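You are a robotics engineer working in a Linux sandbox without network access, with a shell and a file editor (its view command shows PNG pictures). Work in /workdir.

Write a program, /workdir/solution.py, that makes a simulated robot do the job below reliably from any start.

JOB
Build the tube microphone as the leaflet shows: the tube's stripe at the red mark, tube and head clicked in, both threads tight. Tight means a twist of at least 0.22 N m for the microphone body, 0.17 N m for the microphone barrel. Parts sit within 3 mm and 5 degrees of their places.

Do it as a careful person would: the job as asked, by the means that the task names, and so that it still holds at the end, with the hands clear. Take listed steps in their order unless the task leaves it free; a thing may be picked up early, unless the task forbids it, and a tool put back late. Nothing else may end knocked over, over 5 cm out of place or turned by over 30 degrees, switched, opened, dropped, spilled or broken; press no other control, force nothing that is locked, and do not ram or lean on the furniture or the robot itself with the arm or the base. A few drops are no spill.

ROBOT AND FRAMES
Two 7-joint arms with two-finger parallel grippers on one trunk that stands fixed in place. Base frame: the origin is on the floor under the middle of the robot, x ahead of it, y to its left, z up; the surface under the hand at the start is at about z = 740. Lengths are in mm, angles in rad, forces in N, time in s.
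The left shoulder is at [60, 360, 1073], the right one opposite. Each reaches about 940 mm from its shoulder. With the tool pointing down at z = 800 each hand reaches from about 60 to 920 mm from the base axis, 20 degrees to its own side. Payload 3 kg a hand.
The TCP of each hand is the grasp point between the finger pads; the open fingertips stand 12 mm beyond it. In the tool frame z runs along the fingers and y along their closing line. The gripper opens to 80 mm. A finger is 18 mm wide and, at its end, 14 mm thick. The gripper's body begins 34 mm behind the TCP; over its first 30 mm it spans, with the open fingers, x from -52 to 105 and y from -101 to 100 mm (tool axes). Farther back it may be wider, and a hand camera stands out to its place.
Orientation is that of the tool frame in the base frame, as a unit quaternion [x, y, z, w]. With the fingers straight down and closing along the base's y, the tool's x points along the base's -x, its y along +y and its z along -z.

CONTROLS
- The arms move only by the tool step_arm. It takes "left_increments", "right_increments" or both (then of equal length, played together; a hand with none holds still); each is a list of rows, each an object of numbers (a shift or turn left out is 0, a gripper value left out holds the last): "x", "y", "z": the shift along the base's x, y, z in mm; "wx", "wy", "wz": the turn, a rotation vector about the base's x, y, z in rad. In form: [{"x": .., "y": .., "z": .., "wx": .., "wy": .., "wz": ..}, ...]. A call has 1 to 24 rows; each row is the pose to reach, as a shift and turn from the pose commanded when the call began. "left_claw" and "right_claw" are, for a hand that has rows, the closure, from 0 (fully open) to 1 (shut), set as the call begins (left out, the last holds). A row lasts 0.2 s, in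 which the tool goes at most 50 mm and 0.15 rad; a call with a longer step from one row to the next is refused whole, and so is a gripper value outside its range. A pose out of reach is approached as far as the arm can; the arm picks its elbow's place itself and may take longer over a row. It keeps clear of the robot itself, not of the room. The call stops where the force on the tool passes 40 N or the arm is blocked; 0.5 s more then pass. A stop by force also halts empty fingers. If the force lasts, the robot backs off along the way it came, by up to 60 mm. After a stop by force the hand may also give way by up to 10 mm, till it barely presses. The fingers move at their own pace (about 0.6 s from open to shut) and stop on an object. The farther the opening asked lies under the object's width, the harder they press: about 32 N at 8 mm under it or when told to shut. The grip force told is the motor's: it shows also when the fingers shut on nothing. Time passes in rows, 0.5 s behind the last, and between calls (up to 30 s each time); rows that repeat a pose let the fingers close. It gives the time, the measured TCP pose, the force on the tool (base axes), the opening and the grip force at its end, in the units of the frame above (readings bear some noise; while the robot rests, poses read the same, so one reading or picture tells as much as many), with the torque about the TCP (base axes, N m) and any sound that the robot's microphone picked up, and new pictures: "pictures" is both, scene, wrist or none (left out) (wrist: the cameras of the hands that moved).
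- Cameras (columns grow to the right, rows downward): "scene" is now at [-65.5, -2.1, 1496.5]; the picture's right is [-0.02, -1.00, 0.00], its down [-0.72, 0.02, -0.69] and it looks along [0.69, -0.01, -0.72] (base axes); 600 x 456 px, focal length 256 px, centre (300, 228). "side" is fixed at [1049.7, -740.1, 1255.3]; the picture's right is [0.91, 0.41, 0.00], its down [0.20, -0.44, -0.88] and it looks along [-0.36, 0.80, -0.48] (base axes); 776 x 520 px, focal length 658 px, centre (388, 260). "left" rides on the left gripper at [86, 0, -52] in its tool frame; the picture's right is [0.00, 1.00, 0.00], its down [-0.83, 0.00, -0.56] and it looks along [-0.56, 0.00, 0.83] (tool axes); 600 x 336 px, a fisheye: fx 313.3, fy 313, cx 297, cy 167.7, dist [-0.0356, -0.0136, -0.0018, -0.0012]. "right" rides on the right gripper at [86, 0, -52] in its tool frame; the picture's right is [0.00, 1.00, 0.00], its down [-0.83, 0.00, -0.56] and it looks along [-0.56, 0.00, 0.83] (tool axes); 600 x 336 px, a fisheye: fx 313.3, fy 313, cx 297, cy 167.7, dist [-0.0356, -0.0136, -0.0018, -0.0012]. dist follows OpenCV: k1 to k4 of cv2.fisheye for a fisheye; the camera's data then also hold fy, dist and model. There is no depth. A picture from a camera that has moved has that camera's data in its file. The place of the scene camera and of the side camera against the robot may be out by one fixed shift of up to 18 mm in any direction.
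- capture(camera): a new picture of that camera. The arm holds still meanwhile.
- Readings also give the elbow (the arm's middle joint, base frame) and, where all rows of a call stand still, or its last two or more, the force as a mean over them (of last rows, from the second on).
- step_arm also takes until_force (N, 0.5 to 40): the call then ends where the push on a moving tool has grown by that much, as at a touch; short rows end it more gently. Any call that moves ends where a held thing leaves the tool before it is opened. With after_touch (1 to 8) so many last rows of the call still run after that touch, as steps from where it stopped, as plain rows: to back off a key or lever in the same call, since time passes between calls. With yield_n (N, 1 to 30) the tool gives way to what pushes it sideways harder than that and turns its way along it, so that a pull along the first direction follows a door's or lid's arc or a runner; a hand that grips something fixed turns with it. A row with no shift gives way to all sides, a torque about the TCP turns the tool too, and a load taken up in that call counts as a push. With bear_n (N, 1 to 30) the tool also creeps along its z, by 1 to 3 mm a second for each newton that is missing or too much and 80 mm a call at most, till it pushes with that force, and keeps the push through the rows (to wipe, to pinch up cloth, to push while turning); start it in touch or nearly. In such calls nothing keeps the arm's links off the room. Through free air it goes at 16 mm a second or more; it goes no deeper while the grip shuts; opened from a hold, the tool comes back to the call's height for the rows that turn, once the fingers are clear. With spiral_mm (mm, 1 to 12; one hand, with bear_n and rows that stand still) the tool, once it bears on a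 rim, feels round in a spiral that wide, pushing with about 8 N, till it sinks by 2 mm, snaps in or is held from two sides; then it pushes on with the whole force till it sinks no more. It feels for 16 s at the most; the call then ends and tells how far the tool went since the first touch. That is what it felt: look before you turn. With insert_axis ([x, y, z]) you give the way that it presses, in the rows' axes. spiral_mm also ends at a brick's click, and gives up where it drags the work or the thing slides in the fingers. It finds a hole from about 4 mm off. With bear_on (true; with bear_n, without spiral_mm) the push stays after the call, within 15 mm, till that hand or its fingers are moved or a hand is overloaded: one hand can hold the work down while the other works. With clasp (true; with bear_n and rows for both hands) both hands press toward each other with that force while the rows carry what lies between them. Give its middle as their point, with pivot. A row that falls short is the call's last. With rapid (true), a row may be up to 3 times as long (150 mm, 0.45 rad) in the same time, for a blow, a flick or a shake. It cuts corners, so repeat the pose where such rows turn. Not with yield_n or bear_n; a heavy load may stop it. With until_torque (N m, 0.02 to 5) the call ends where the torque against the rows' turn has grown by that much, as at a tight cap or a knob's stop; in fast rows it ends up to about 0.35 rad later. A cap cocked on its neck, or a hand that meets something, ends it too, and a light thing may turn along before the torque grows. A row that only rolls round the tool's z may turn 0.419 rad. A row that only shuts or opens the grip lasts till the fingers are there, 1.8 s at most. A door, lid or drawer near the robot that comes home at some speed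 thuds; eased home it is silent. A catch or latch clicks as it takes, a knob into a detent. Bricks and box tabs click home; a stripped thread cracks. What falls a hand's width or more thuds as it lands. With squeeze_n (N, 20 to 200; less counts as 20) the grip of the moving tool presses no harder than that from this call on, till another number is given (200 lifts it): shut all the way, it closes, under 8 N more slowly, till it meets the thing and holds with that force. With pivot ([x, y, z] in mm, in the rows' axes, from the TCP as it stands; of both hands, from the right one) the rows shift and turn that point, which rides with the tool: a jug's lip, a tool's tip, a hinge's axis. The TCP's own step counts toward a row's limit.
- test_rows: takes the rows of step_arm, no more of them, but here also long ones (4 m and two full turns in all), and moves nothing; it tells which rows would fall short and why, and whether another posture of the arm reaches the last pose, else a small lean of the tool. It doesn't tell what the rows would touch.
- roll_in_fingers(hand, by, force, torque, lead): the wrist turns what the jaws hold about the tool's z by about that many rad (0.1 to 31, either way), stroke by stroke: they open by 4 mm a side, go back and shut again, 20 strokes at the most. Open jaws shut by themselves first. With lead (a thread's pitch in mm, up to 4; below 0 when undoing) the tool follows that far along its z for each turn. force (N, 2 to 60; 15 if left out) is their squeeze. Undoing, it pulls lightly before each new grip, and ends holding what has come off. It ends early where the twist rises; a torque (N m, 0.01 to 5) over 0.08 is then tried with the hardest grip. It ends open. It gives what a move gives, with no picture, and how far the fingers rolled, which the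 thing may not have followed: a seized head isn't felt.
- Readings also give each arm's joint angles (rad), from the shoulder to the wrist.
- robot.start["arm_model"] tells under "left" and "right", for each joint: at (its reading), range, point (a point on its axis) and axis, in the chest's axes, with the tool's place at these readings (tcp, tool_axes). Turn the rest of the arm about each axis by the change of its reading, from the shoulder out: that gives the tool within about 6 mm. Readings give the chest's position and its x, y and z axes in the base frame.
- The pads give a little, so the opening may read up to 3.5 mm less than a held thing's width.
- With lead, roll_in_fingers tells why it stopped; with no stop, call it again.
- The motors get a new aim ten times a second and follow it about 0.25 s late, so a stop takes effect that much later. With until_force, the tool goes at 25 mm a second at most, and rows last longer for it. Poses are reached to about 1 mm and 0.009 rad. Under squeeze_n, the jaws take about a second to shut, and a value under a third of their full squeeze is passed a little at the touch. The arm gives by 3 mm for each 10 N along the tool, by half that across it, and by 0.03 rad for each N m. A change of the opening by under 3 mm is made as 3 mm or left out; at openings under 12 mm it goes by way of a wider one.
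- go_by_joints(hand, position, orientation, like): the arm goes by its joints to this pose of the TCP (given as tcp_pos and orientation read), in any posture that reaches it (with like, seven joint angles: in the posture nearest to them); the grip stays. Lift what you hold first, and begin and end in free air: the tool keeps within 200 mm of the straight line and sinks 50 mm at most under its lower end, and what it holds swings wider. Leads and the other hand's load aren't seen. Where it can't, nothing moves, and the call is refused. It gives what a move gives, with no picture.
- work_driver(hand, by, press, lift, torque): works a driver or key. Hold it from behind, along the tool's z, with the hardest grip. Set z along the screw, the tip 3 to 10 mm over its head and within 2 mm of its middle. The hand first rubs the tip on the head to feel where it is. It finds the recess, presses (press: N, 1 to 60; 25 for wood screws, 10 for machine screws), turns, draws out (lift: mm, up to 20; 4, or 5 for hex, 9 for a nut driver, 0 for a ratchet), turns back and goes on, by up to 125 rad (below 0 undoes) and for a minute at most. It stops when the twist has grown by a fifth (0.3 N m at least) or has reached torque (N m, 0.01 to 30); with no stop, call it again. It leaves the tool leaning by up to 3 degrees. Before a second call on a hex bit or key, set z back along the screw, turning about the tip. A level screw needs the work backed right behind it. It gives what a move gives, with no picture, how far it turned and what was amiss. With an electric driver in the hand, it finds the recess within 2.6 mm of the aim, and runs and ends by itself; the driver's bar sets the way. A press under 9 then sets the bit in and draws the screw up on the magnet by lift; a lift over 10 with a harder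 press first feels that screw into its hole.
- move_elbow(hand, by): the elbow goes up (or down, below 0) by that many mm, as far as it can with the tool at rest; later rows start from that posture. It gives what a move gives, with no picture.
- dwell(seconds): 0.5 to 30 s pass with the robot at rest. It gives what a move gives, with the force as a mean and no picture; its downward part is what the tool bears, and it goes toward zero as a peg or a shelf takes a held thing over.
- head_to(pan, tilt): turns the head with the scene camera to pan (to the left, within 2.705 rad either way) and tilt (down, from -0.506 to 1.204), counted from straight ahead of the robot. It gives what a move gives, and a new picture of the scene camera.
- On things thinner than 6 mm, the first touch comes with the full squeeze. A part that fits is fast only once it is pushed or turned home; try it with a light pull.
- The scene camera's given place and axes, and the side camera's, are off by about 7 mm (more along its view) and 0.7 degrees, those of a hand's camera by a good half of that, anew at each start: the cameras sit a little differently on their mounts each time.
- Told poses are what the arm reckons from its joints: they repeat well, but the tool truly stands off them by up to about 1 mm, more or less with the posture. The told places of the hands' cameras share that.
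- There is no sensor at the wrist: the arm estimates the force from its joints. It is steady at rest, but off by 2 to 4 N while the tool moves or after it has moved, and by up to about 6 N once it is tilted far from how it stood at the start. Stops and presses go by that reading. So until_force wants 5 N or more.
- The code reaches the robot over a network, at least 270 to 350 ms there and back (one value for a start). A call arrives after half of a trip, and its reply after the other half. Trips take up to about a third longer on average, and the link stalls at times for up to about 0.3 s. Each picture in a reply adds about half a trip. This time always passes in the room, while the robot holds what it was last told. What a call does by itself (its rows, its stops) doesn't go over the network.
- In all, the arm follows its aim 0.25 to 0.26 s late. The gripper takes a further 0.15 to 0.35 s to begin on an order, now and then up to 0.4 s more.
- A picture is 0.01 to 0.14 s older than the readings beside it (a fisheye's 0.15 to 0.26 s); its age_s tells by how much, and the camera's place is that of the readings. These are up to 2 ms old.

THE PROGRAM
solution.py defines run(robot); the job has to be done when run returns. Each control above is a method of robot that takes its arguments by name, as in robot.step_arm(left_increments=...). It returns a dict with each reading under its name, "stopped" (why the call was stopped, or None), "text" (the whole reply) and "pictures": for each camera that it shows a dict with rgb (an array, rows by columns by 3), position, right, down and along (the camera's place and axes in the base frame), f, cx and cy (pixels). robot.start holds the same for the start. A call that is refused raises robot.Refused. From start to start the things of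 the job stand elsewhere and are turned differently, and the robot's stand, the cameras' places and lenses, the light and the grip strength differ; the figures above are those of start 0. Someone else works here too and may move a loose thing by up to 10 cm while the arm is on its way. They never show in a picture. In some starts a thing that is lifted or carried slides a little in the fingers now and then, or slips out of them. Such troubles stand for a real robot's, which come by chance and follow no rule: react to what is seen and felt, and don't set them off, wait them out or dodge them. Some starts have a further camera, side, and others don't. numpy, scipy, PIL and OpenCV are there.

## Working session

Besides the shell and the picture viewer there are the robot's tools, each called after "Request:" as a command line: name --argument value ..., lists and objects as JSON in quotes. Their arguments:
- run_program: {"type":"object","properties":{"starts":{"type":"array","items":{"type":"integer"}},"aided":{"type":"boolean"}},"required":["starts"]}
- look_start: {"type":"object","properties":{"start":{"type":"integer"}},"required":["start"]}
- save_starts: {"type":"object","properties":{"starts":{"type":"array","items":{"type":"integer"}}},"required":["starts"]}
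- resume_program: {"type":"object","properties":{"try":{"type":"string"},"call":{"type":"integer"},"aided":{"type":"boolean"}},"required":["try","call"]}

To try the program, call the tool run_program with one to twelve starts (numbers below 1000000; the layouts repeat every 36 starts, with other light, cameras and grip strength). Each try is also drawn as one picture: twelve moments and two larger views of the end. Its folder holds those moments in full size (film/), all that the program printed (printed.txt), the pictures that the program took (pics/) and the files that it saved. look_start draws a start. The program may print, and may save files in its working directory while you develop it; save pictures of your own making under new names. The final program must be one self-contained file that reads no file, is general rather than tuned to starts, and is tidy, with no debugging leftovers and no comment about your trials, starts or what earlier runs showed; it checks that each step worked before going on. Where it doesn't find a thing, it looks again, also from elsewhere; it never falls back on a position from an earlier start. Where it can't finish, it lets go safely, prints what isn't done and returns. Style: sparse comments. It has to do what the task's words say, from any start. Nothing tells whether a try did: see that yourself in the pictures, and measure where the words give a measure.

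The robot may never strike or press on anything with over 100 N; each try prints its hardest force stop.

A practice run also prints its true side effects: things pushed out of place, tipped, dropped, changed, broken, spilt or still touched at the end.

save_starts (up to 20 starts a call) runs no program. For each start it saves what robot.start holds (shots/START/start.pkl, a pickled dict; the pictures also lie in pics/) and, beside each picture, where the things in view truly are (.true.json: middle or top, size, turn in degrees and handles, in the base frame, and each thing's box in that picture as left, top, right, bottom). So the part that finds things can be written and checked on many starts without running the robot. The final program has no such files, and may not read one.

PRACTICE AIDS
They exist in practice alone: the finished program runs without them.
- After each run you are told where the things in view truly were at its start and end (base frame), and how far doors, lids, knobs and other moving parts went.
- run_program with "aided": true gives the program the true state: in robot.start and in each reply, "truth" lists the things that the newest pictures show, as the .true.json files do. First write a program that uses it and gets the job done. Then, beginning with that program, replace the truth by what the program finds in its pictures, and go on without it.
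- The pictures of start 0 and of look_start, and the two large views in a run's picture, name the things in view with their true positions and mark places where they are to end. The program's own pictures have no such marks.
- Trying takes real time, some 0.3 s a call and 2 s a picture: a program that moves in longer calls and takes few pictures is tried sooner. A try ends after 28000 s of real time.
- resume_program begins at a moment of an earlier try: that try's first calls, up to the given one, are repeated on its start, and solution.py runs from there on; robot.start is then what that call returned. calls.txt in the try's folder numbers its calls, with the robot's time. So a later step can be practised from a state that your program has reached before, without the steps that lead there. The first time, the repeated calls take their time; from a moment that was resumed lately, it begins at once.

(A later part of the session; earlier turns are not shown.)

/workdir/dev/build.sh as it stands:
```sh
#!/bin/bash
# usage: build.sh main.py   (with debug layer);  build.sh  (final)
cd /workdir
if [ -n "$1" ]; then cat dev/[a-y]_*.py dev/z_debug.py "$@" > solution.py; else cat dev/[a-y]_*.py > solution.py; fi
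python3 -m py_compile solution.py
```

```bash
cd /workdir/dev; cat i_hands.py
```

```text
# ---------------------------------------------------------------- taking and passing parts

# Height of the grasp point on a part, and the width there: from its top end, and from its side.
END_GRIP = {"washer": (13, 43), "body": (20, 52), "tube": (38, 27), "ring": (13, 39), "barrel": (76, 52),
            "head": (1, 50), "shield": (212, 10)}
SIDE_GRIP = {"tube": (8, 33), "barrel": (26, 52), "head": (-32, 23), "shield": (104, 12.6)}
SPARE_GRIPS = {"tube": ((8, 33), (28, 27), (40, 27)), "barrel": ((20, 52), (50, 52), (72, 52)),
               "body": ((8, 52), (20, 52), (42, 40))}
THREADS = ("body", "barrel")
PLAY = 16
END_FOR_END = shift(z=88) @ spin(X, np.pi)  # lays the barrel's mouth on its shoulder
ROLLS = np.array([spin(Z, yaw) for yaw in YAWS])
Grasp = namedtuple("Grasp", "pose width cost")
Choice = namedtuple("Choice", "hand grasp opening posture")


def end_grasps(name, leans=(0,)):
    height, width = END_GRIP[name]
    return [Grasp(grasp(height + min(8 * abs(lean), 3) * (height < 15), yaw, lean), width, 1.5 * abs(lean))
            for yaw in (YAWS[6::12] if name == "shield" else YAWS) for lean in {*leans, *np.negative(leans)}]


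def side_grasps(name, leans=(0, -0.15, 0.15, 0.3, 0.5)):
    height, width = SIDE_GRIP[name]
    yaws, backs = (YAWS[::12], (6, 9)) if name == "shield" else (YAWS, (0, 5))
    return [Grasp(grasp(height, yaw, -np.pi / 2 - lean) @ shift(z=-back), width, abs(lean) + back / 10)
            for yaw in yaws for lean in leans for back in backs]


def any_grasps(name, T):
    """Grasps that will do to bring a part to a better place, or to turn it over."""
    leans, tilt = np.arange(-9, 10) / 8, between(T[:3, 2], Z)
    over = lambda height, yaws, rolls, width: [
        Grasp(inv(T) @ shift(*put(T, height * Z)) @ grasp(0, yaw, lean) @ spin(X, roll), width, abs(lean))
        for yaw in yaws for lean in leans[1::2] for roll in rolls]
    if name == "head":
        return over(0, YAWS, (-0.25, 0, 0.25), 50)
    if name not in SPARE_GRIPS:
        return end_grasps(name, leans[1::2])
    grasps = [Grasp(grasp(height, yaw, flip * tilt + lean) @ shift(z=-3), width, abs(lean))
              for height, width in SPARE_GRIPS[name] for yaw in YAWS for lean in leans
              for flip in ((1,) if abs(T[2, 2]) > 0.9 else (-1, 1))]
    if name == "tube":
        grasps += over(22, bearing(T[:, 2]) + np.array([-0.5, 0.5]) * np.pi, (0,), 71)
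    return grasps


def from_above(tool, steep):
    return tool[2, 2] < -steep and abs(tool[2, 1]) < 0.55


def laid_down(name, G, width):
    """The most usual way in which a part held at G can be put on the table, and its rank. None if there is none."""
    balls = hand_balls(min(width + PLAY, 80))
    for rank, rest in enumerate(RESTS[name]):
        rests = rest @ (ROLLS if name in ROUND else ROLLS[::12])
        tools = rests @ G
        free = (tools[:, 2, :3] @ balls[:, :3].T + tools[:, 2, 3:] - balls[:, 3]).min(1) > 0
        if free.any():
            return rests[free][tools[free, 2, 2].argmin()], rank
    return None, None


def held_in(view, name, grip):
    return fit(SHAPES[name], view.holder @ grip, [view], (2, 2, 2, 1e-4, 0.05, 1e-4), view.holder)


def swing_in(views, name, grip):
    """The angle by which a part has plainly swung between the fingers, or 0."""
    share = lambda swing: np.mean([held_in(view, name, spin(Y, swing) @ grip)[1] for view in views])
    kept = share(0)
    if kept > 0.6:
        return 0
    return max([(0, kept + 0.12), *((swing, share(swing)) for swing in np.arange(-5, 6) / 5)], key=second)[0]


class Hands(Scout):
    makeshift = False  # whether the held part has to be set down and taken anew

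    def choose(self, name, grasps, hands=HANDS, play=PLAY, steep=0.6):
        """The hand that can best take a part, with its best grasp, or None."""
        T, options = self.things[name], []
        for width in {g.width for g in grasps}:
            closed, opening = hand_balls(width + 4), min(width + play, 80)
            fit_for = [g for g in grasps if g.width == width and from_above(T @ g.pose, steep)
                       and (SHAPES[name].distance(put(g.pose, closed[:, :3])) > closed[:, 3]).all()]
            for hand in hands if fit_for else ():
                paths = [[*backed(T @ g.pose, 80, 40, 15, 0), moved(T @ g.pose, 25 * Z)] for g in fit_for]
                scores, postures = self.plan(hand, paths, opening, skip=(OTHER[hand], name))
                options += [(score - g.cost - 2 * abs((T @ g.pose)[2, 1]), Choice(hand, g, opening, q))
                            for score, g, q in zip(scores, fit_for, postures) if score > -np.inf]
        return max(options, key=lambda option: option[0])[1] if options else None

    def best_grasp(self, name, users):
        """A grasp that gets the part by its top end into one of these hands, at once or by passing it."""
        givers = [OTHER[hand] for hand in users]
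        if self.things[name][2, 2] < 0.9:
            return name in SIDE_GRIP and self.choose(name, side_grasps(name), givers)
        return (self.choose(name, end_grasps(name), users)
                or name not in THREADS and self.choose(name, end_grasps(name, (0.15, 0.3, 0.45)), users)
                or name == "shield" and self.choose(name, side_grasps(name, (-0.3, -0.4, -0.5)), givers, steep=0))

    def spare_grasp(self, name, below=np.inf):
        """A grasp from which the part can be set down elsewhere, on a rest ranked below this."""
        T, ranked, steep = self.things[name], {}, 0.35 + 0.25 * self.caution
        if name == "shield" and T[2, 2] > 0.9:
            return self.choose(name, end_grasps(name, (0, 0.3)))
        for g in any_grasps(name, T) if name in ROUND else side_grasps(name):
            rest, rank = laid_down(name, g.pose, g.width) if from_above(T @ g.pose, steep) else (None, None)
            if rest is not None and rank < below:
                ranked.setdefault(rank, []).append(g._replace(cost=g.cost + 1 + (rest @ g.pose)[2, 2]))
        choices = (self.choose(name, ranked[rank], play=play, steep=steep) for rank in sorted(ranked) for play in (PLAY, 8))
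        return next(filter(None, choices), None)

    def sight(self, hand, name):
        """Looks at a thing close up. Tells whether it is there."""
        view, T = self.look(hand), self.things[name]
        if name == "foot":
            self.sight_work(view)
            return True
        if T[2, 2] > 0.9 and (name == "shield" or T[2, 3] > TABLE + 10):
            return self.note(name, *fit(SHAPES[name], T, [view], STANDING, others=self.known(name, "rack")), 0.3)
        return self.spot(name, view)

    def close_in(self, hand, name, G, width, T):
        """Feels its way to the grasp G on a part at T, and shuts the fingers. Draws back if that fails."""
        opening = self.opening(hand)
        self.glide(hand, T @ G @ shift(z=-25))
        self.step(hand, T @ G, 25, until_force=12)
        if gap(self.at[hand], T @ G) < 4:
            self.jaws(hand, max(width - (5.5 if name == "ring" else 12), 0))
        if not width - min(8, width / 2) < self.opening(hand) < width + 5.5 or self.slack(hand):
            self.makeshift = True
            self.jaws(hand, opening)
            self.glide(hand, T @ G @ shift(z=-80))
            raise Trouble(f"the fingers didn't get hold of the {name}")
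        self.held[hand], self.widths[hand] = (name, inv(G)), self.opening(hand)

    def pick(self, name, choice):
        """Grips a part, unless a close look shows that the grasp won't do."""
        hand, G, planned = choice.hand, choice.grasp.pose, self.things[name]
        self.park(OTHER[hand])
        self.jaws(hand, choice.opening)
        self.travel(hand, choice.posture)
        for distance in (80, 40):
            if not self.sight(hand, name):
                raise Trouble(f"the {name} isn't where it was")
            T = rolled_like(self.things[name], planned) if name in ROUND else self.things[name]
            path = backed(T @ G, distance, 40, 15, 0)
            if (gap(T, planned) > 15 or between(T[:3, 2], planned[:3, 2]) > 0.3
                    or self.plan(hand, [path], choice.opening, from_here=True, skip=(name,))[0][0] == -np.inf):
                return False
            self.glide(hand, path[0])
            self.glide(hand, path[1])
            planned = T
        self.close_in(hand, name, G, choice.grasp.width, T)
        del self.things[name]
        return True

    def check_load(self, hand):
        """A picture of the held part, which also tells how far that has slid in the fingers."""
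        view, (name, grip) = self.look(hand), self.held[hand]
        T, share = fit(SHAPES[name], view.tool @ grip, [view], (3, 0.2, 3, 1e-4, 1e-4, 1e-4), view.tool)
        if share > 0.35 and name != "ring":  # the ring is squeezed out of its shape
            self.held[hand] = name, inv(view.tool) @ T
        return view

    def open_up(self, hand):
        name, grip = self.held.pop(hand)
        self.things[name] = self.at[hand] @ grip
        self.jaws(hand, min(self.widths[hand] + PLAY, 80))

    def let_go(self, hand, back=60):
        if hand in self.held:
            self.open_up(hand)
        self.glide(hand, self.at[hand] @ shift(z=-back))

    def free_spots(self):
        """Places on the mat, the roomiest and nearest to the middle first."""
        spots = lattice(range(440, 821, 30), range(-330, 331, 30), (TABLE + 20,), 0)[:, :3]
        room = np.minimum(self.room(spots), self.room(spots + 80 * Z))
        merit = np.minimum(room, 130) - 0.15 * np.linalg.norm(spots[:, :2] - (600, 0), axis=1)
        return [shift(*spots[k, :2], TABLE) for k in np.argsort(-merit) if room[k] > 55]

    def put_down(self, hand, users=None):
        """Sets the held part down, where it can be taken well for these hands."""
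        self.check_load(hand)
        name, grip = self.held[hand]
        rest, rank = laid_down(name, inv(grip) @ shift(z=-2), self.widths[hand])
        for spot in self.free_spots()[:40] if rest is not None else ():
            places = spot @ ROLLS @ rest
            paths = [[moved(T, 65 * Z), *backed(T, 0, 60)] for T in places @ inv(grip)]
            scores, postures = self.plan(hand, paths, self.widths[hand] + PLAY, (name, grip), floor=TABLE - 2, skip=(OTHER[hand],))
            for k in np.argsort(-scores)[:min(4, (scores > -np.inf).sum())]:
                self.things[name] = places[k]
                handy = not users or self.best_grasp(name, users) or rank and self.spare_grasp(name, rank)
                del self.things[name]
                if handy:
                    self.park(OTHER[hand])
                    self.travel(hand, postures[k])
                    for force in (6, 18):  # a part that hangs askew touches early, and is pressed flat
                        if gap(self.at[hand], paths[k][1]) > 6:
                            self.step(hand, moved(paths[k][1], -3 * Z), 18, until_force=force)
                    self.let_go(hand)
                    self.things[name] = places[k]
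                    return
        raise Trouble(f"there is no room to set the {name} down")

    def meet(self, holder, own, theirs, opening):
        """Slants the held part between the hands, and brings the other one before the grasp `theirs`."""
        other = OTHER[holder]
        name, grip = self.held[holder]
        grip = rolled_like(grip, inv(own))
        self.held[holder] = name, grip
        side = self.arms[holder if own[2, 2] < -0.7 else other].side
        sites = np.array([shift(x, y, z) @ spin(Z, yaw + side * np.pi / 2) @ spin(Y, np.pi / 4) @ shift(z=-END_GRIP[name][0])
                          for x in range(450, 751, 60) for y in range(-200, 201, 100) for z in (860, 900, 950, 1000)
                          for yaw in (-0.5, 0, 0.5)])
        sweep = circle(110, END_GRIP[name][0] + 55, 20)[0]
        sites = sites[[self.room(put(T, sweep)).min() > 40 for T in sites]]
        holding, first = self.plan(holder, [backed(T @ inv(grip), 0, 50, 100) for T in sites], 60, (name, grip), skip=(other,))
        coming, _ = self.plan(other, [backed(T @ theirs, 80, 40, 0) for T in sites], opening, skip=(holder,))
        merit = holding + coming - sites[:, 2, 3] / 150
        for k in np.argsort(-merit)[:min(12, (merit > -np.inf).sum())]:
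            if self.plan(other, [backed(sites[k] @ theirs, 80, 40, 0)], opening, partner=first[k], skip=(name,))[0][0] > -np.inf:
                self.park(other)
                self.travel(holder, first[k])
                self.jaws(other, opening)
                self.check_load(holder)
                self.go(other, [backed(self.at[holder] @ self.held[holder][1] @ theirs, 80, 40, 0)], skip=(name,))
                return
        raise Trouble(f"there is no room for both hands at the {name}")

    def watch(self, holder):
        """The other hand's picture of the held part."""
        view = self.look(OTHER[holder])
        view.holder = self.at[holder]
        view.blockers.append((view.holder, hand_solid(self.opening(holder))))
        return view

    def face(self, holder):
        """Brings the other hand before the free end of the held part. Gives its grasp and width there."""
        name, grip = self.held[holder]
        end = grasp(END_GRIP[name][0], np.pi if name in ROUND else np.pi / 2), END_GRIP[name][1]
        side = side_grasps(name)[0][:2]
        own, theirs = (end, side) if grip[2, 2] < -0.7 else (side, end)
        self.meet(holder, own[0], theirs[0], theirs[1] + PLAY)
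        return theirs

    def hand_over(self, giver):
        """Passes a part that is held from its side to the other hand's grip on its top end, or the other way."""
        taker, name = OTHER[giver], self.held[giver][0]
        G, width = self.face(giver)
        for _ in range(2):
            view, grip = self.watch(giver), self.held[giver][1]
            T, share = held_in(view, name, grip)
            if name == "barrel" and held_in(view, name, grip @ END_FOR_END)[1] > share + 0.12:
                self.held[giver], self.makeshift = (name, grip @ END_FOR_END), True
                raise Trouble("the barrel is the wrong way round")
            self.glide(taker, T @ G @ shift(z=-50))
        self.close_in(taker, name, G, width, T)
        del self.held[giver]
        self.jaws(giver, 80)
        self.glide(giver, self.at[giver] @ shift(z=-80))

    def pushes(self, name, way):
        """Paths on which the shut fingers come down just behind a part, and push it this way."""
        T, balls = self.things[name], hand_balls(0)
        for x, y, yaw, lean, roll in self.random.uniform(-1, 1, (200, 5)) * (8, 8, np.pi, 0.4, 0.3):
            tool = shift(*put(T, BULK[name][:, :3]).mean(0)[:2] + (x, y), TABLE + 18) @ grasp(0, yaw, lean) @ spin(X, roll)
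            while (SHAPES[name].distance(put(inv(T) @ tool, balls[:, :3])) - balls[:, 3]).min() < 5:
                tool = moved(tool, -4 * way)
            yield [*backed(tool, 80, 0), moved(tool, 30 * way), *backed(moved(tool, 60 * way), 0, 80)]

    def push_clear(self, name):
        """Pushes a part that no grasp fits to where one does, or else towards more room."""
        T, paths, gains = self.things[name], [], []
        for way in ROLLS[:, :3, 0] if name in ROUND else ():
            rooms = [self.room(put(T, BULK[name][:, :3]) + length * way, name).min() for length in range(0, 61, 10)]
            if min(rooms) > min(rooms[0] - 1, 8):
                self.things[name] = moved(T, 45 * way)
                handy = bool(self.spare_grasp(name))
                self.things[name] = T
                if handy or min(rooms[-1], 60) > rooms[0] + 5:
                    paths += self.pushes(name, way)
                    gains += [3 * handy + min(rooms[-1], 90) / 30 - 3 * path[0][2, 2] for path in paths[len(gains):]]
        rates = {hand: (self.plan(hand, paths, 0, skip=(OTHER[hand], name))[0] + gains).max() for hand in HANDS if paths}
        hand, rate = max(rates.items(), key=second, default=(None, -np.inf))
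        if rate == -np.inf:
            raise Trouble(f"no hand can take the {name}")
        self.park(OTHER[hand])
        self.jaws(hand, 0)
        _, begin, _, end, _ = paths[self.go(hand, paths, -np.array(gains), skip=(name,))]
        self.glide(hand, begin @ shift(z=-30))
        if not self.step(hand, begin, 25, until_force=8):
            self.step(hand, end, 20, until_force=10)
        self.things[name] = moved(self.things[name], 0.7 * (self.at[hand] - begin)[:3, 3] * (1, 1, 0))
        self.let_go(hand, 80)
        self.jaws(hand, 80)
        self.spot(name, self.look(hand))

    def take(self, name, users):
        """Gets a part by its top end into one of these hands, and tells which."""
        for _ in range(14):
            hand = next(iter(self.held), None)
            if hand and self.makeshift:
                self.empty(users)
            elif hand and self.held[hand][1][2, 2] > -0.7:
                self.hand_over(hand)
            elif hand:
                return hand
            elif name not in self.things:
                raise Trouble(f"the {name} isn't to be seen")
            else:
                best = self.best_grasp(name, users)
                choice, self.makeshift = best or self.spare_grasp(name), not best
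                if not choice and self.caution > 0:
                    self.caution -= 0.5
                elif not choice:
                    self.push_clear(name)
                elif self.pick(name, choice):
                    self.glide(choice.hand, moved(self.at[choice.hand], 25 * Z), 60)
        raise Trouble(f"no hand can take the {name}")

    def empty(self, users=None):
        """Sets down what is held."""
        for hand, (name, grip) in list(self.held.items()):
            if laid_down(name, inv(grip) @ shift(z=-2), self.widths[hand])[0] is None and name in SIDE_GRIP:
                self.hand_over(hand)
            self.put_down(next(iter(self.held)), users)
```

```bash
cd /workdir/dev; cat k_build.py
```

```text
# ---------------------------------------------------------------- building

# How far above its seat a part may stand once it has entered, before it is pushed or screwed home.
ENTERED = {"washer": 4, "body": 8.5, "tube": 5.5, "ring": 9, "barrel": 9, "head": 8, "shield": 4}
CLICKS = ("tube", "head")
# Where the fingertips can press on a part: its top, and their opening.
TOPS = {"washer": (14, 20), "tube": (58, 0), "ring": (12, 31), "head": (24.6, 0), "shield": (220, 0)}
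RING_DROP = 30  # pinched, the ring is oval and would jam on the glass; let go this high, it slides down by itself
TWIST = {"body": 0.35, "barrel": 0.27}
DEGREES = np.radians(np.arange(360))
AROUND = np.c_[np.cos(DEGREES), np.sin(DEGREES), 0 * DEGREES]


def peak(profile):
    """Angle and height of the highest narrow peak in a profile round a circle."""
    best = sum(np.roll(profile, k) for k in range(-3, 4)).argmax()
    near = np.arange(-12, 13)
    values = np.roll(profile, -best)[near]
    weights = np.maximum(values - values.max() / 2, 1e-9)
    return np.radians(best + weights @ near / weights.sum()), values.max()


def wall(view, T, radius, low, high):
    """Pixels round a cylinder's wall, by degree and height, and how squarely each degree faces the camera."""
    points = put(T, radius * AROUND[:, None] + np.linspace(low, high, 11)[:, None] * Z)
    return view.project(points), (unit(view.eye - points[:, 5]) * (AROUND @ T[:3, :3].T)).sum(1)


def ring_at(view, T):
    view.cast = light_at(view, T[:3, 3])
    pixels, facing = wall(view, T, 19.5, 2, 10)
    return sample(likeness(view, "red"), pixels[facing > facing.max() - 0.3]).mean() > 0.38


def base_profile(view, T):
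    """Paleness round the tube's base, where it faces the camera."""
    pixels, facing = wall(view, T, 16.4, 3, 13)
    pale = np.percentile(sample(view.logs, pixels)[..., 1:].mean(-1), 25, axis=1)
    return np.ma.array(pale - np.median(pale[facing > 0.4]), mask=facing <= 0.4)


def stripe_in(profiles):
    """A glint stays put while the tube turns, so the stripe is what all pictures agree on. Its two edges place it."""
    profiles = np.ma.array(profiles)
    angle, strength = peak((profiles.min(0) + np.ma.median(profiles, 0)).filled(0) / 2)
    pale = np.ma.exp(profiles)
    rise = (np.roll(pale, -1, 1) - np.roll(pale, 1, 1)).filled(0).sum(0)
    return peak((np.roll(rise, 6) - np.roll(rise, -6)) * (abs(wrap(DEGREES - angle)) < 0.15))[0], strength


class Builder(Planner):
    def set_on(self, hand):
        """Lines the held part up over its seat, and lowers it till it has entered."""
        name, grip = self.held[hand]
        entry = SEATS[name][2]
        yaws = {"tube": (0,), "shield": (0, np.pi)}.get(name, YAWS)
        goal = lambda yaw, lift: moved(self.seat(name) @ spin(Z, yaw) @ inv(self.held[hand][1]), lift * Z)
        self.park(OTHER[hand])
        paths = [[goal(yaw, lift) for lift in (entry + 30, entry, 0)] for yaw in yaws]
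        scores, postures = self.plan(hand, paths, self.widths[hand] + PLAY, skip=(name,))
        if scores.max() == -np.inf:
            raise Trouble(f"the {hand} arm can't set the {name} on")
        best = np.argmax(scores - (name in THREADS) * 0.1 * abs(postures[:, 6] - self.arms[hand].middle))
        yaw = yaws[best]
        self.travel(hand, postures[best])
        for lift in (entry + 12, entry + 5, entry + 5):
            view = self.check_load(hand)
            self.sight_work(view, [(view.tool @ self.held[hand][1], SHAPES[name])])
            self.glide(hand, goal(yaw, lift), 40)
        self.step(hand, goal(yaw, RING_DROP if name == "ring" else -2), 15, until_force=7)
        highest = RING_DROP + 4 if name == "ring" else ENTERED[name]
        if self.height(hand) > highest and name != "ring":
            self.step(hand, self.at[hand], rest=2, bear_n=10, spiral_mm=3, insert_axis=[0, 0, -1])
        if self.height(hand) > highest or name == "barrel" and not self.snapped:
            self.glide(hand, goal(yaw, entry + 20), 30)
            raise Trouble(f"the {name} doesn't go on")

    def height(self, hand):
        """How far the held part is above its seat."""
        name, grip = self.held[hand]
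        return (self.told(hand) @ grip)[2, 3] - self.seat(name)[2, 3]

    def click_in(self, hand, name):
        for force, speed in ((24, 4), (31, 4), (37, 4), (40, 15)):
            if not self.snapped:
                self.step(hand, moved(self.at[hand], -(ENTERED[name] + 0.3 * force) * Z), speed, until_force=force)
        if not self.snapped:
            self.glide(hand, moved(self.at[hand], 35 * Z), 30)
            raise Trouble(f"the {name} doesn't click in")

    def tamp(self, name):
        """Presses a part that has entered home with the fingertips. Tells which hand did it."""
        top, opening = TOPS[name]
        goal = lambda yaw, lift: self.seat(name) @ grasp(top + 12 + lift, yaw)
        paths = [[goal(yaw, lift) for lift in (ENTERED[name] + 50, 3)] for yaw in YAWS]
        hand = max(self.empty_hands(), key=lambda hand: self.plan(hand, paths, opening, skip=(OTHER[hand], name))[0].max())
        self.park(OTHER[hand])
        self.jaws(hand, opening)
        yaw = YAWS[self.go(hand, paths, skip=(name,))]
        self.sight_work(self.look(hand))
        self.glide(hand, goal(yaw, ENTERED[name] + 8))
        self.step(hand, goal(yaw, -5), 15, until_force=10)
        if name in CLICKS:
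            self.click_in(hand, name)
        self.glide(hand, goal(yaw, 50))
        self.jaws(hand, 80)
        return hand

    def twist(self, hand):
        """Turns the tool on a little, and gives the torque about it."""
        self.step(hand, self.at[hand] @ spin(Z, 0.028), rest=1)
        return self.reading[f"{hand}_moment"][2]

    def tighten(self, hand, squeeze):
        """Tells whether a twist well over the one asked for was reached. Single readings are too noisy for that."""
        arm = self.arms[hand]
        back = min(arm.side * (self.joints(hand)[6] - arm.middle) + 1.2, 0)
        self.glide(hand, rolled_like(shift(*self.at[hand][:3, 3]) @ DOWN, self.at[hand]) @ spin(Z, back))
        idle, twists = np.mean([self.twist(hand) for _ in range(5)]), [0] * 6
        self.jaws(hand, 0, squeeze)
        tight = False
        while not tight and len(twists) < 30:
            twists.append(self.twist(hand) - idle)
            tight = min(twists[-2:]) > 0.5 or np.mean(twists[-3:]) > 0.43 or np.mean(twists[-6:]) > 0.36
        self.jaws(hand, self.widths[hand] + PLAY)
        return tight

    def screw_on(self, hand):
        name, grip = self.held.pop(hand)
        self.things[name] = rolled_like(self.seat(name), self.at[hand] @ grip)
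        for turns, squeeze in ((2.5, 25), (2.5, 25), (1, 32), (1, 200), (1, 25)):  # a harder grip shakes the reading
            stopped = self.call("roll_in_fingers", hand=hand, by=2 * np.pi * turns, force=15, torque=TWIST[name], lead=1.5)["stopped"]
            self.at[hand] = self.told(hand)
            if (stopped or turns == 1) and self.tighten(hand, squeeze):
                return
        self.let_go(hand)
        raise Trouble(f"the {name} doesn't get tight")

    def roll_range(self, hand):
        """The least and the greatest angle that the wrist has room to roll to."""
        arm, q = self.arms[hand], self.joints(hand)
        Q = line(np.r_[q[:6], arm.low[6] + 0.15], np.r_[q[:6], arm.high[6] - 0.15], 0.1)
        blocked = Q[self.clearance(hand, Q, self.opening(hand), self.held[hand]) < 0, 6]
        return max(blocked[blocked < q[6]] + 0.1, default=Q[0, 6]), min(blocked[blocked > q[6]] - 0.1, default=Q[-1, 6])

    def inspect(self, hand):
        """Turns the held part before the other hand's camera, to learn its tilt and where the tube's stripe is."""
        if gap(*self.at.values()) > 200:
            self.face(hand)
        else:
            self.check_load(hand)
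        (name, grip), now = self.held[hand], self.joints(hand)[6]
        near, far = sorted(self.roll_range(hand), key=lambda end: abs(end - now))
        views = []
        for roll in np.linspace(near, far, 9) if name == "tube" else [np.clip(far, now - np.pi / 2, now + np.pi / 2)]:
            self.swing(hand, np.r_[self.joints(hand)[:6], roll])
            views.append(self.watch(hand))
        swing = swing_in(views[::2], name, grip)
        poses = [held_in(view, name, spin(Y, swing) @ grip)[0] for view in views]
        tilts = [rotvec((inv(view.holder) @ T @ inv(grip))[:3, :3])[1] for view, T in zip(views, poses)]
        grip = spin(Y, np.average(tilts, weights=[(view.holder[:3, 1] @ view.tool[:3, 2]) ** 2 for view in views])) @ grip
        self.held[hand] = name, grip
        if swing:
            self.makeshift = True
            raise Trouble(f"the {name} has swung in the fingers")
        if name == "tube":
            angle, strength = stripe_in([base_profile(view, T) for view, T in zip(views, poses)])
            if strength < 0.25:
                raise Trouble("the tube's stripe isn't to be seen")
            self.held[hand] = name, grip @ spin(Z, angle)

    def find_mark(self, view):
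        """Sets the built body's x through its red mark."""
        T, others = self.things["body"], self.known("body")
        T, _ = fit(SHAPES["body"], T, [view], (2, 2, 1, 1e-4, 1e-4, 1e-4), others=others)
        points = put(T, AROUND[:, None] * np.linspace(13, 18, 6)[:, None] + MARK_TOP * Z)
        redness = (sample(view.logs, view.project(points)) @ (1, -1, 0)).mean(1)
        angle, strength = peak(redness - np.median(redness))
        if strength < 0.2:
            raise Trouble("the body's red mark isn't to be seen")
        self.things["body"], _ = fit(SHAPES["body"], T @ spin(Z, angle), [view], (1, 1, 0.5, 1e-4, 1e-4, 0.03),
                                     others=others)

    def stands_at(self, name, view):
        """How far above its seat the picture shows a part that isn't held; infinite if it hasn't entered."""
        self.sight_work(view)
        seat = rolled_like(self.seat(name), self.things.get(name, UPRIGHT)) if name in ROUND else self.seat(name)
        T, share = max((fit(SHAPES[name], moved(seat, lift * Z), [view], (1, 1, 1.5, 0.01, 0.01, 1e-4), others=self.known(name))
                        for lift in range(0, int(ENTERED[name]) + 1, 4)), key=second)
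        height = T[2, 3] - seat[2, 3]
        there = height > -4 and (name != "ring" or ring_at(view, T))
        return height if there and self.note(name, T, share, 0.52 if name in THREADS else 0.38) else np.inf

    def fit_new(self, name):
        """Brings a part from the table to its seat. Tells which hand did it."""
        users = self.users(name) or self.users(name, 0, np.max)
        if not users:
            raise FootMoved("the foot is out of reach")
        hand = self.take(name, users)
        if name in SIDE_GRIP and name in ROUND:
            self.inspect(hand)
        self.set_on(hand)
        if name in THREADS:
            self.screw_on(hand)
        elif name in CLICKS:
            self.click_in(hand, name)
        elif name != "ring":
            self.step(hand, moved(self.at[hand], -8 * Z), 8, until_force=10)
        self.let_go(hand)
        return hand

    def fit_again(self, name):
        """Drives home a part that has entered its seat. Tells which hand did it."""
        if name not in THREADS:
            return self.tamp(name)
        choice = self.best_grasp(name, HANDS)
        if not choice or not self.pick(name, choice):
            raise Trouble(f"no hand can take hold of the {name} again")
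        self.screw_on(choice.hand)
        self.let_go(choice.hand)
        return choice.hand

    def add(self, name):
        """Takes one step of the leaflet, from wherever the part is by now."""
        if name == "barrel" and not self.snapped:  # the tube was heard to come out
            self.empty()
            self.tamp("tube")
        entered = name in self.things and gap(self.things[name], self.seat(name)) < ENTERED[name]
        view = self.look(self.fit_again(name) if entered else self.fit_new(name))
        if self.stands_at(name, view) > (ENTERED[name] if entered else 4.5):  # driven home twice, touch outweighs sight
            raise Trouble(f"the {name} doesn't sit in its place")
        if name == "body":
            self.find_mark(view)
        if name == "barrel":
            self.snapped = False  # from here on the sounds are the head's
        if name == "shield" and not self.snapped:
            self.tamp("head")
        self.built.append(name)

    def find_work(self, *others):
        last = self.things["foot"]
        on_foot = {part: inv(last) @ self.things[part] for part in self.built}
        self.find(["foot", *others])
        foot = self.things.setdefault("foot", last)
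        self.things.update({part: foot @ T for part, T in on_foot.items()})

    def on_seat(self, name):
        view = self.peer(put(self.seat(name), END_GRIP[name][0] * Z), 70)
        return self.stands_at(name, view) < np.inf

    def pluck_ring(self):
        """Feels for a ring that is cocked on the tube's top, and lifts it off. Tells whether it was there."""
        hand, (height, width) = self.users("ring", 0, np.max)[0], END_GRIP["ring"]
        places = lambda: moved(self.seat("ring"), (RING_DROP - 4) * Z) @ ROLLS
        self.things.pop("ring", None)
        self.park(OTHER[hand])
        self.jaws(hand, 60)
        best = self.go(hand, [backed(T @ grasp(height), 70, 0) for T in places()])
        self.sight_work(self.look(hand))
        try:
            self.close_in(hand, "ring", grasp(height), width, places()[best])
        except Trouble:
            return False
        self.makeshift = True
        self.glide(hand, moved(self.at[hand], 45 * Z), 20)
        return True

    def regroup(self, name, doubt_foot):
        """Finds out where things are after a step that failed."""
        last = [*self.at.values(), *([self.things[name]] if name in self.things else [])]
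        by_seat = name in SEATS and min(np.hypot(*(T - self.seat(name))[:2, 3]) for T in last) < 40
        for hand in self.empty_hands():
            path = backed(self.at[hand], 0, 50)
            if self.at[hand][2, 3] < TABLE + 150 and self.plan(hand, [path[1:]], self.opening(hand), from_here=True)[0][0] > -np.inf:
                self.glide(hand, path[1])
            if self.held:
                self.park(hand)
        if name == "foot":
            return self.find_work(*LOOSE)
        if doubt_foot:
            self.find_work()
            if name == "washer":
                self.place_foot()
        if self.held or by_seat and (self.on_seat(name) or name == "ring" and self.pluck_ring()):
            return
        self.find(["rack", "shield"] if name == "shield" else [part for part in LOOSE if part not in self.built])
        if "tube" not in self.built:
            self.study_tube()
        if name not in self.things and not by_seat and not self.on_seat(name) and name == "ring":
            self.pluck_ring()

    def persist(self, name, action, attempts):
        """Repeats a step till it has worked. Tells whether it has."""
        trouble = None
        for attempt in range(attempts):
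            self.caution, self.whim = 1.0, 0.3 if trouble else 0.0
            self.makeshift |= attempt % 3 == 2
            try:
                if trouble:
                    self.regroup(name, isinstance(trouble, FootMoved) or attempt == 3)
                action()
                return True
            except SETBACKS as caught:
                trouble = caught
                print(f"Trouble with the {name}: {trouble}.")
        return False

    def build(self):
        self.survey()
        self.persist("foot", self.place_foot, 4)
        for name in SEATS:
            if not self.persist(name, lambda: self.add(name), 8):
                raise Trouble(f"the {name} couldn't be put in place")

    def withdraw(self):
        self.empty()
        for hand in HANDS:
            self.park(hand)


def run(robot):
    job = Builder(robot)
    for action in (job.build, job.withdraw):
        try:
            action()
        except SETBACKS as trouble:
            print(f"Stopped: {trouble}.")
    missing = [name for name in SEATS if name not in job.built]
    print(f"Not fitted: {', '.join(missing)}." if missing else "The microphone is built.")
```

```bash
cd /workdir; cp solution.py dev/solution_debug046.py; dev/build.sh; wc solution.py; grep -n -i "debug\|truth\|start0\|trial\|DBG\|open(\|pickle" solution.py; python3 -m pyflakes solution.py 2>/dev/null; awk 'length>130' solution.py | wc -l
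```

```text
 1983 11954 96985 solution.py
383:        trials = np.vstack([best, random.choice(best, 700) + random.normal(0, scale, (700, 6))])
384:        scores = -0.001 * (trials ** 2).sum(1)
386:            u, v = np.clip(uv + np.tensordot(trials, slopes, 1) + 0.5, 0, np.subtract(view.size, 1)).astype(int).T
388:        best = trials[np.argsort(-scores)[:keep]]
4
```

Request:
run_program --starts '[300,301,302,303,304,305,306,307,308,309,310,311]'

```text
start 300: the program ran to its end; ended at 963 s after 436 calls; force stops 2, the hardest at 71 N; side effects: none; picture: runs/047_start300/film.png
truly, at the start (base frame, mm): microphone foot middle [409.0, -155.0, 762.0], turned 91.0 degrees; shock washer middle [547.0, 39.0, 747.0], turned 56.0 degrees; tube damper ring middle [656.0, -123.0, 746.0], turned 9.0 degrees; pop shield middle [660.0, -332.0, 852.0], turned -90.0 degrees; microphone body middle [358.0, 128.0, 764.0], turned 18.0 degrees; microphone tube middle [550.0, -166.0, 756.0], turned -51.0 degrees; microphone barrel middle [617.0, 146.0, 766.0], turned -71.0 degrees; capsule head middle [597.0, -276.0, 765.0], turned -134.0 degrees; leaflet middle [881.0, 23.0, 873.0], turned -91.0 degrees
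truly, at the end (base frame, mm): microphone foot middle [408.0, -156.0, 762.0], turned 90.0 degrees; shock washer middle [408.0, -185.0, 766.0], turned -73.0 degrees; tube damper ring middle [408.0, -186.0, 844.0], turned -26.0 degrees; pop shield middle [408.0, -104.0, 871.0], turned -89.0 degrees; microphone body middle [408.0, -186.0, 797.0], turned -19.0 degrees; microphone tube middle [408.0, -186.0, 843.0], turned -19.0 degrees; microphone barrel middle [408.0, -186.0, 851.0], turned -109.0 degrees; capsule head middle [408.0, -186.0, 927.0], turned 96.0 degrees
Trouble with the tube: the tube doesn't go on.
The microphone is built.

start 301: the program ran to its end; ended at 784 s after 333 calls; force stops 0; side effects: none; picture: runs/047_start301/film.png
truly, at the start (base frame, mm): microphone foot middle [634.0, 33.0, 762.0], turned 131.0 degrees; shock washer middle [456.0, -90.0, 747.0], turned 82.0 degrees; tube damper ring middle [402.0, -14.0, 746.0], turned -153.0 degrees; pop shield middle [660.0, -432.0, 852.0], turned -90.0 degrees; microphone body middle [402.0, 194.0, 764.0], turned -52.0 degrees; microphone tube middle [505.0, -341.0, 756.0], turned 142.0 degrees; microphone barrel middle [529.0, -189.0, 766.0], turned -75.0 degrees; capsule head middle [419.0, -304.0, 765.0], turned -2.0 degrees; leaflet middle [868.0, -180.0, 873.0], turned -83.0 degrees
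truly, at the end (base frame, mm): microphone foot middle [633.0, 32.0, 762.0], turned 130.0 degrees; shock washer middle [652.0, 9.0, 766.0], turned 92.0 degrees; tube damper ring middle [653.0, 9.0, 844.0], turned -114.0 degrees; pop shield middle [600.0, 72.0, 871.0], turned -50.0 degrees; microphone body middle [653.0, 9.0, 797.0], turned 130.0 degrees; microphone tube middle [653.0, 9.0, 843.0], turned 128.0 degrees; microphone barrel middle [653.0, 9.0, 851.0], turned -81.0 degrees; capsule head middle [653.0, 9.0, 928.0], turned -8.0 degrees
The microphone is built.

start 302: the program ran to its end; ended at 839 s after 363 calls; force stops 0; side effects: none; picture: runs/047_start302/film.png
truly, at the start (base frame, mm): microphone foot middle [756.0, 131.0, 762.0], turned -129.0 degrees; shock washer middle [653.0, -86.0, 747.0], turned -29.0 degrees; tube damper ring middle [793.0, 362.0, 746.0], turned 92.0 degrees; pop shield middle [590.0, 482.0, 852.0], turned 90.0 degrees; microphone body middle [542.0, -38.0, 764.0], turned 56.0 degrees; microphone tube middle [568.0, 238.0, 756.0], turned -129.0 degrees; microphone barrel middle [835.0, -167.0, 766.0], turned 103.0 degrees; capsule head middle [529.0, 316.0, 770.0], turned -176.0 degrees; leaflet middle [355.0, 136.0, 873.0], turned 89.0 degrees
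truly, at the end (base frame, mm): microphone foot middle [756.0, 131.0, 762.0], turned -129.0 degrees; shock washer middle [774.0, 154.0, 766.0], turned -9.0 degrees; tube damper ring middle [775.0, 154.0, 844.0], turned 63.0 degrees; pop shield middle [722.0, 90.0, 871.0], turned 51.0 degrees; microphone body middle [775.0, 154.0, 797.0], turned 169.0 degrees; microphone tube middle [775.0, 154.0, 843.0], turned 169.0 degrees; microphone barrel middle [775.0, 154.0, 851.0], turned -101.0 degrees; capsule head middle [775.0, 154.0, 927.0], turned 63.0 degrees; drum head middle [440.0, -505.0, 809.0], turned -90.0 degrees; drum shell middle [495.0, -790.0, 790.0], turned -90.0 degrees
Trouble with the ring: the ring doesn't sit in its place.
The microphone is built.

start 303: the program ran to its end; ended at 612 s after 265 calls; force stops 1, the hardest at 40 N; side effects: tm tube is still touched; picture: runs/047_start303/film.png
truly, at the start (base frame, mm): microphone foot middle [836.0, 240.0, 762.0], turned -99.0 degrees; shock washer middle [854.0, -21.0, 747.0], turned -85.0 degrees; tube damper ring middle [658.0, 171.0, 746.0], turned 71.0 degrees; pop shield middle [590.0, 382.0, 852.0], turned 90.0 degrees; microphone body middle [665.0, -224.0, 764.0], turned -9.0 degrees; microphone tube middle [501.0, 313.0, 756.0], turned -90.0 degrees; microphone barrel middle [664.0, -60.0, 766.0], turned 149.0 degrees; capsule head middle [575.0, 431.0, 765.0], turned -3.0 degrees; leaflet middle [361.0, 30.0, 873.0], turned 90.0 degrees
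truly, at the end (base frame, mm): microphone foot middle [613.0, 117.0, 762.0], turned -43.0 degrees; shock washer middle [591.0, 138.0, 766.0], turned -88.0 degrees; tube damper ring middle [544.0, 74.0, 746.0], turned 71.0 degrees; pop shield middle [590.0, 382.0, 852.0], turned 90.0 degrees; microphone body middle [591.0, 138.0, 797.0], turned -101.0 degrees; microphone tube middle [501.0, 313.0, 781.0], turned -90.0 degrees; microphone barrel middle [664.0, -60.0, 766.0], turned 149.0 degrees; capsule head middle [575.0, 431.0, 765.0], turned -3.0 degrees; leaflet middle [361.0, 30.0, 873.0], turned 90.0 degrees; drum head middle [440.0, -605.0, 809.0], turned -90.0 degrees
Trouble with the foot: stopped in row 3 (left hand): the force on the tool passed its limit at 40 N (the readings are from after the stop); the commanded pose is now the measured one.
Trouble with the tube: there is no clear way for the left arm.
Trouble with the tube: there is no clear way for the left arm.
Trouble with the tube: there is no clear way for the left arm.
Trouble with the tube: there is no clear way for the left arm.
Trouble with the tube: there is no clear way for the left arm.
Trouble with the tube: there is no clear way for the left arm.
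Trouble with the tube: there is no clear way for the left arm.
Trouble with the tube: there is no clear way for the left arm.
Stopped: the tube couldn't be put in place.
Stopped: there is no clear way for the left arm.
Not fitted: tube, ring, barrel, head, shield.

start 304: the program ran to its end; ended at 1028 s after 460 calls; force stops 0; side effects: none; picture: runs/047_start304/film.png
truly, at the start (base frame, mm): microphone foot middle [789.0, -120.0, 762.0], turned 15.0 degrees; shock washer middle [816.0, 68.0, 747.0], turned 46.0 degrees; tube damper ring middle [759.0, 326.0, 746.0], turned 134.0 degrees; pop shield middle [590.0, 382.0, 852.0], turned 90.0 degrees; microphone body middle [613.0, -126.0, 764.0], turned 97.0 degrees; microphone tube middle [739.0, 202.0, 756.0], turned -174.0 degrees; microphone barrel middle [620.0, 53.0, 766.0], turned -67.0 degrees; capsule head middle [504.0, 190.0, 765.0], turned 168.0 degrees; leaflet middle [361.0, 30.0, 873.0], turned 90.0 degrees
truly, at the end (base frame, mm): microphone foot middle [701.0, -95.0, 762.0], turned -70.0 degrees; shock washer middle [691.0, -67.0, 766.0], turned 36.0 degrees; tube damper ring middle [691.0, -67.0, 844.0], turned 90.0 degrees; pop shield middle [718.0, -144.0, 871.0], turned -71.0 degrees; microphone body middle [691.0, -67.0, 797.0], turned 166.0 degrees; microphone tube middle [691.0, -67.0, 843.0], turned 167.0 degrees; microphone barrel middle [691.0, -67.0, 851.0], turned -74.0 degrees; capsule head middle [690.0, -67.0, 929.0], turned -126.0 degrees; drum head middle [440.0, -605.0, 809.0], turned -90.0 degrees
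The microphone is built.

start 305: the program ran to its end; ended at 845 s after 367 calls; force stops 0; side effects: none; picture: runs/047_start305/film.png
truly, at the start (base frame, mm): microphone foot middle [643.0, -24.0, 762.0], turned -119.0 degrees; shock washer middle [823.0, -27.0, 747.0], turned 22.0 degrees; tube damper ring middle [771.0, 217.0, 746.0], turned -34.0 degrees; pop shield middle [590.0, 332.0, 852.0], turned 90.0 degrees; microphone body middle [645.0, -197.0, 764.0], turned -9.0 degrees; microphone tube middle [651.0, 179.0, 756.0], turned 157.0 degrees; microphone barrel middle [758.0, -233.0, 766.0], turned -14.0 degrees; capsule head middle [442.0, 258.0, 765.0], turned 19.0 degrees; leaflet middle [402.0, -44.0, 873.0], turned 96.0 degrees; drum head middle [440.0, -655.0, 809.0], turned -90.0 degrees
truly, at the end (base frame, mm): microphone foot middle [643.0, -24.0, 762.0], turned -119.0 degrees; shock washer middle [657.0, 2.0, 766.0], turned -67.0 degrees; tube damper ring middle [657.0, 2.0, 844.0], turned -52.0 degrees; pop shield middle [617.0, -69.0, 871.0], turned 61.0 degrees; microphone body middle [657.0, 3.0, 797.0], turned -79.0 degrees; microphone tube middle [657.0, 3.0, 843.0], turned -79.0 degrees; microphone barrel middle [657.0, 3.0, 851.0], turned -79.0 degrees; capsule head middle [658.0, 3.0, 928.0], turned 17.0 degrees; drum head middle [440.0, -655.0, 809.0], turned -90.0 degrees
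The microphone is built.

start 306: the program ran to its end; ended at 881 s after 395 calls; force stops 0; side effects: none; picture: runs/047_start306/film.png
truly, at the start (base frame, mm): microphone foot middle [723.0, 25.0, 762.0], turned -8.0 degrees; shock washer middle [591.0, 183.0, 747.0], turned 82.0 degrees; tube damper ring middle [580.0, -360.0, 746.0], turned -116.0 degrees; pop shield middle [760.0, -332.0, 852.0], turned -90.0 degrees; microphone body middle [570.0, 34.0, 764.0], turned 173.0 degrees; microphone tube middle [834.0, -185.0, 756.0], turned 170.0 degrees; microphone barrel middle [620.0, 319.0, 766.0], turned -126.0 degrees; capsule head middle [689.0, -255.0, 765.0], turned 128.0 degrees; leaflet middle [985.0, 24.0, 873.0], turned -89.0 degrees
truly, at the end (base frame, mm): microphone foot middle [703.0, -16.0, 762.0], turned -42.0 degrees; shock washer middle [680.0, 4.0, 766.0], turned 70.0 degrees; tube damper ring middle [680.0, 4.0, 844.0], turned -122.0 degrees; pop shield middle [741.0, -51.0, 871.0], turned -42.0 degrees; microphone body middle [680.0, 4.0, 797.0], turned 71.0 degrees; microphone tube middle [680.0, 4.0, 843.0], turned 71.0 degrees; microphone barrel middle [680.0, 4.0, 851.0], turned 71.0 degrees; capsule head middle [681.0, 4.0, 928.0], turned 65.0 degrees
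Trouble with the head: the head isn't where it was.
The microphone is built.

start 307: the program ran to its end; ended at 1006 s after 456 calls; force stops 1, the hardest at 40 N; side effects: none; picture: runs/047_start307/film.png
truly, at the start (base frame, mm): microphone foot middle [734.0, 15.0, 762.0], turned -19.0 degrees; shock washer middle [525.0, -123.0, 747.0], turned 51.0 degrees; tube damper ring middle [526.0, 432.0, 746.0], turned -74.0 degrees; pop shield middle [590.0, 482.0, 852.0], turned 90.0 degrees; microphone body middle [584.0, -15.0, 764.0], turned 137.0 degrees; microphone tube middle [534.0, 216.0, 756.0], turned -125.0 degrees; microphone barrel middle [858.0, -148.0, 766.0], turned -5.0 degrees; capsule head middle [738.0, 317.0, 765.0], turned -179.0 degrees; leaflet middle [361.0, 130.0, 873.0], turned 90.0 degrees; drum head middle [440.0, -505.0, 809.0], turned -90.0 degrees
truly, at the end (base frame, mm): microphone foot middle [678.0, -5.0, 762.0], turned -72.0 degrees; shock washer middle [669.0, 24.0, 766.0], turned 85.0 degrees; tube damper ring middle [668.0, 23.0, 844.0], turned -142.0 degrees; pop shield middle [695.0, -54.0, 871.0], turned 108.0 degrees; microphone body middle [669.0, 24.0, 797.0], turned -21.0 degrees; microphone tube middle [669.0, 24.0, 843.0], turned -20.0 degrees; microphone barrel middle [669.0, 24.0, 851.0], turned 68.0 degrees; capsule head middle [670.0, 24.0, 928.0], turned 24.0 degrees; drum head middle [440.0, -505.0, 809.0], turned -90.0 degrees; drum shell middle [495.0, -790.0, 790.0], turned -90.0 degrees
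Trouble with the foot: stopped in row 3 (right hand): the force on the tool passed its limit at 40 N (the readings are from after the stop); the commanded pose is now the measured one.
The microphone is built.

start 308: the program ran to its end; ended at 945 s after 409 calls; force stops 0; side effects: none; picture: runs/047_start308/film.png
truly, at the start (base frame, mm): microphone foot middle [814.0, 91.0, 762.0], turned 131.0 degrees; shock washer middle [555.0, -47.0, 747.0], turned 90.0 degrees; tube damper ring middle [516.0, 332.0, 746.0], turned -114.0 degrees; pop shield middle [590.0, 432.0, 852.0], turned 90.0 degrees; microphone body middle [574.0, 214.0, 764.0], turned 140.0 degrees; microphone tube middle [752.0, 273.0, 756.0], turned -147.0 degrees; microphone barrel middle [631.0, 63.0, 766.0], turned 30.0 degrees; capsule head middle [790.0, 411.0, 765.0], turned -29.0 degrees; leaflet middle [361.0, 80.0, 873.0], turned 90.0 degrees
truly, at the end (base frame, mm): microphone foot middle [673.0, -29.0, 762.0], turned -160.0 degrees; shock washer middle [701.0, -19.0, 766.0], turned 80.0 degrees; tube damper ring middle [701.0, -18.0, 844.0], turned -87.0 degrees; pop shield middle [625.0, -47.0, 871.0], turned -160.0 degrees; microphone body middle [701.0, -19.0, 797.0], turned -34.0 degrees; microphone tube middle [701.0, -19.0, 843.0], turned -35.0 degrees; microphone barrel middle [701.0, -19.0, 851.0], turned 31.0 degrees; capsule head middle [702.0, -19.0, 928.0], turned 39.0 degrees; drum head middle [440.0, -555.0, 809.0], turned -90.0 degrees
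The microphone is built.

start 309: the program ran to its end; ended at 950 s after 422 calls; force stops 0; side effects: none; picture: runs/047_start309/film.png
truly, at the start (base frame, mm): microphone foot middle [763.0, -55.0, 762.0], turned -52.0 degrees; shock washer middle [675.0, -273.0, 747.0], turned -131.0 degrees; tube damper ring middle [711.0, 108.0, 746.0], turned -103.0 degrees; pop shield middle [590.0, 332.0, 852.0], turned 90.0 degrees; microphone body middle [569.0, -41.0, 764.0], turned 26.0 degrees; microphone tube middle [542.0, 187.0, 756.0], turned 150.0 degrees; microphone barrel middle [553.0, -216.0, 766.0], turned -137.0 degrees; capsule head middle [763.0, 226.0, 765.0], turned -177.0 degrees; leaflet middle [396.0, 93.0, 873.0], turned 86.0 degrees; drum head middle [440.0, -655.0, 809.0], turned -90.0 degrees
truly, at the end (base frame, mm): microphone foot middle [666.0, -23.0, 762.0], turned -59.0 degrees; shock washer middle [651.0, 3.0, 766.0], turned -164.0 degrees; tube damper ring middle [651.0, 3.0, 844.0], turned -102.0 degrees; pop shield middle [692.0, -68.0, 871.0], turned 121.0 degrees; microphone body middle [651.0, 3.0, 797.0], turned 44.0 degrees; microphone tube middle [651.0, 3.0, 843.0], turned 44.0 degrees; microphone barrel middle [651.0, 3.0, 851.0], turned -76.0 degrees; capsule head middle [651.0, 4.0, 928.0], turned 30.0 degrees; drum head middle [440.0, -655.0, 809.0], turned -90.0 degrees
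Trouble with the foot: the foot isn't where it was.
Trouble with the washer: the washer doesn't go on.
The microphone is built.

start 310: the program ran to its end; ended at 937 s after 425 calls; force stops 1, the hardest at 41 N; side effects: none; picture: runs/047_start310/film.png
truly, at the start (base frame, mm): microphone foot middle [513.0, 6.0, 762.0], turned -130.0 degrees; shock washer middle [678.0, 230.0, 747.0], turned 3.0 degrees; tube damper ring middle [480.0, -236.0, 746.0], turned 83.0 degrees; pop shield middle [710.0, -282.0, 852.0], turned -90.0 degrees; microphone body middle [596.0, 215.0, 764.0], turned 162.0 degrees; microphone tube middle [773.0, -226.0, 756.0], turned -16.0 degrees; microphone barrel middle [693.0, 67.0, 766.0], turned 67.0 degrees; capsule head middle [703.0, -335.0, 765.0], turned -89.0 degrees
truly, at the end (base frame, mm): microphone foot middle [512.0, 8.0, 762.0], turned -129.0 degrees; shock washer middle [531.0, 31.0, 766.0], turned -20.0 degrees; tube damper ring middle [531.0, 32.0, 844.0], turned 75.0 degrees; pop shield middle [479.0, -32.0, 871.0], turned -130.0 degrees; microphone body middle [531.0, 32.0, 797.0], turned -112.0 degrees; microphone tube middle [531.0, 32.0, 843.0], turned -113.0 degrees; microphone barrel middle [531.0, 32.0, 851.0], turned 68.0 degrees; capsule head middle [532.0, 32.0, 928.0], turned 12.0 degrees
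The microphone is built.

start 311: the program ran to its end; ended at 812 s after 361 calls; force stops 0; side effects: none; picture: runs/047_start311/film.png
truly, at the start (base frame, mm): microphone foot middle [746.0, -52.0, 762.0], turned -152.0 degrees; shock washer middle [703.0, 86.0, 747.0], turned 40.0 degrees; tube damper ring middle [573.0, 44.0, 746.0], turned 5.0 degrees; pop shield middle [590.0, 432.0, 852.0], turned 90.0 degrees; microphone body middle [697.0, -186.0, 764.0], turned -8.0 degrees; microphone tube middle [670.0, 311.0, 756.0], turned 171.0 degrees; microphone barrel middle [609.0, -243.0, 766.0], turned 69.0 degrees; capsule head middle [793.0, 339.0, 765.0], turned 40.0 degrees; leaflet middle [410.0, 97.0, 873.0], turned 91.0 degrees; drum head middle [440.0, -555.0, 809.0], turned -90.0 degrees
truly, at the end (base frame, mm): microphone foot middle [746.0, -52.0, 762.0], turned -153.0 degrees; shock washer middle [772.0, -38.0, 766.0], turned 22.0 degrees; tube damper ring middle [772.0, -38.0, 844.0], turned 8.0 degrees; pop shield middle [699.0, -76.0, 871.0], turned 28.0 degrees; microphone body middle [772.0, -38.0, 797.0], turned -9.0 degrees; microphone tube middle [772.0, -38.0, 843.0], turned -10.0 degrees; microphone barrel middle [772.0, -38.0, 851.0], turned 51.0 degrees; capsule head middle [772.0, -38.0, 928.0], turned -58.0 degrees; drum head middle [440.0, -555.0, 809.0], turned -90.0 degrees
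The microphone is built.
```

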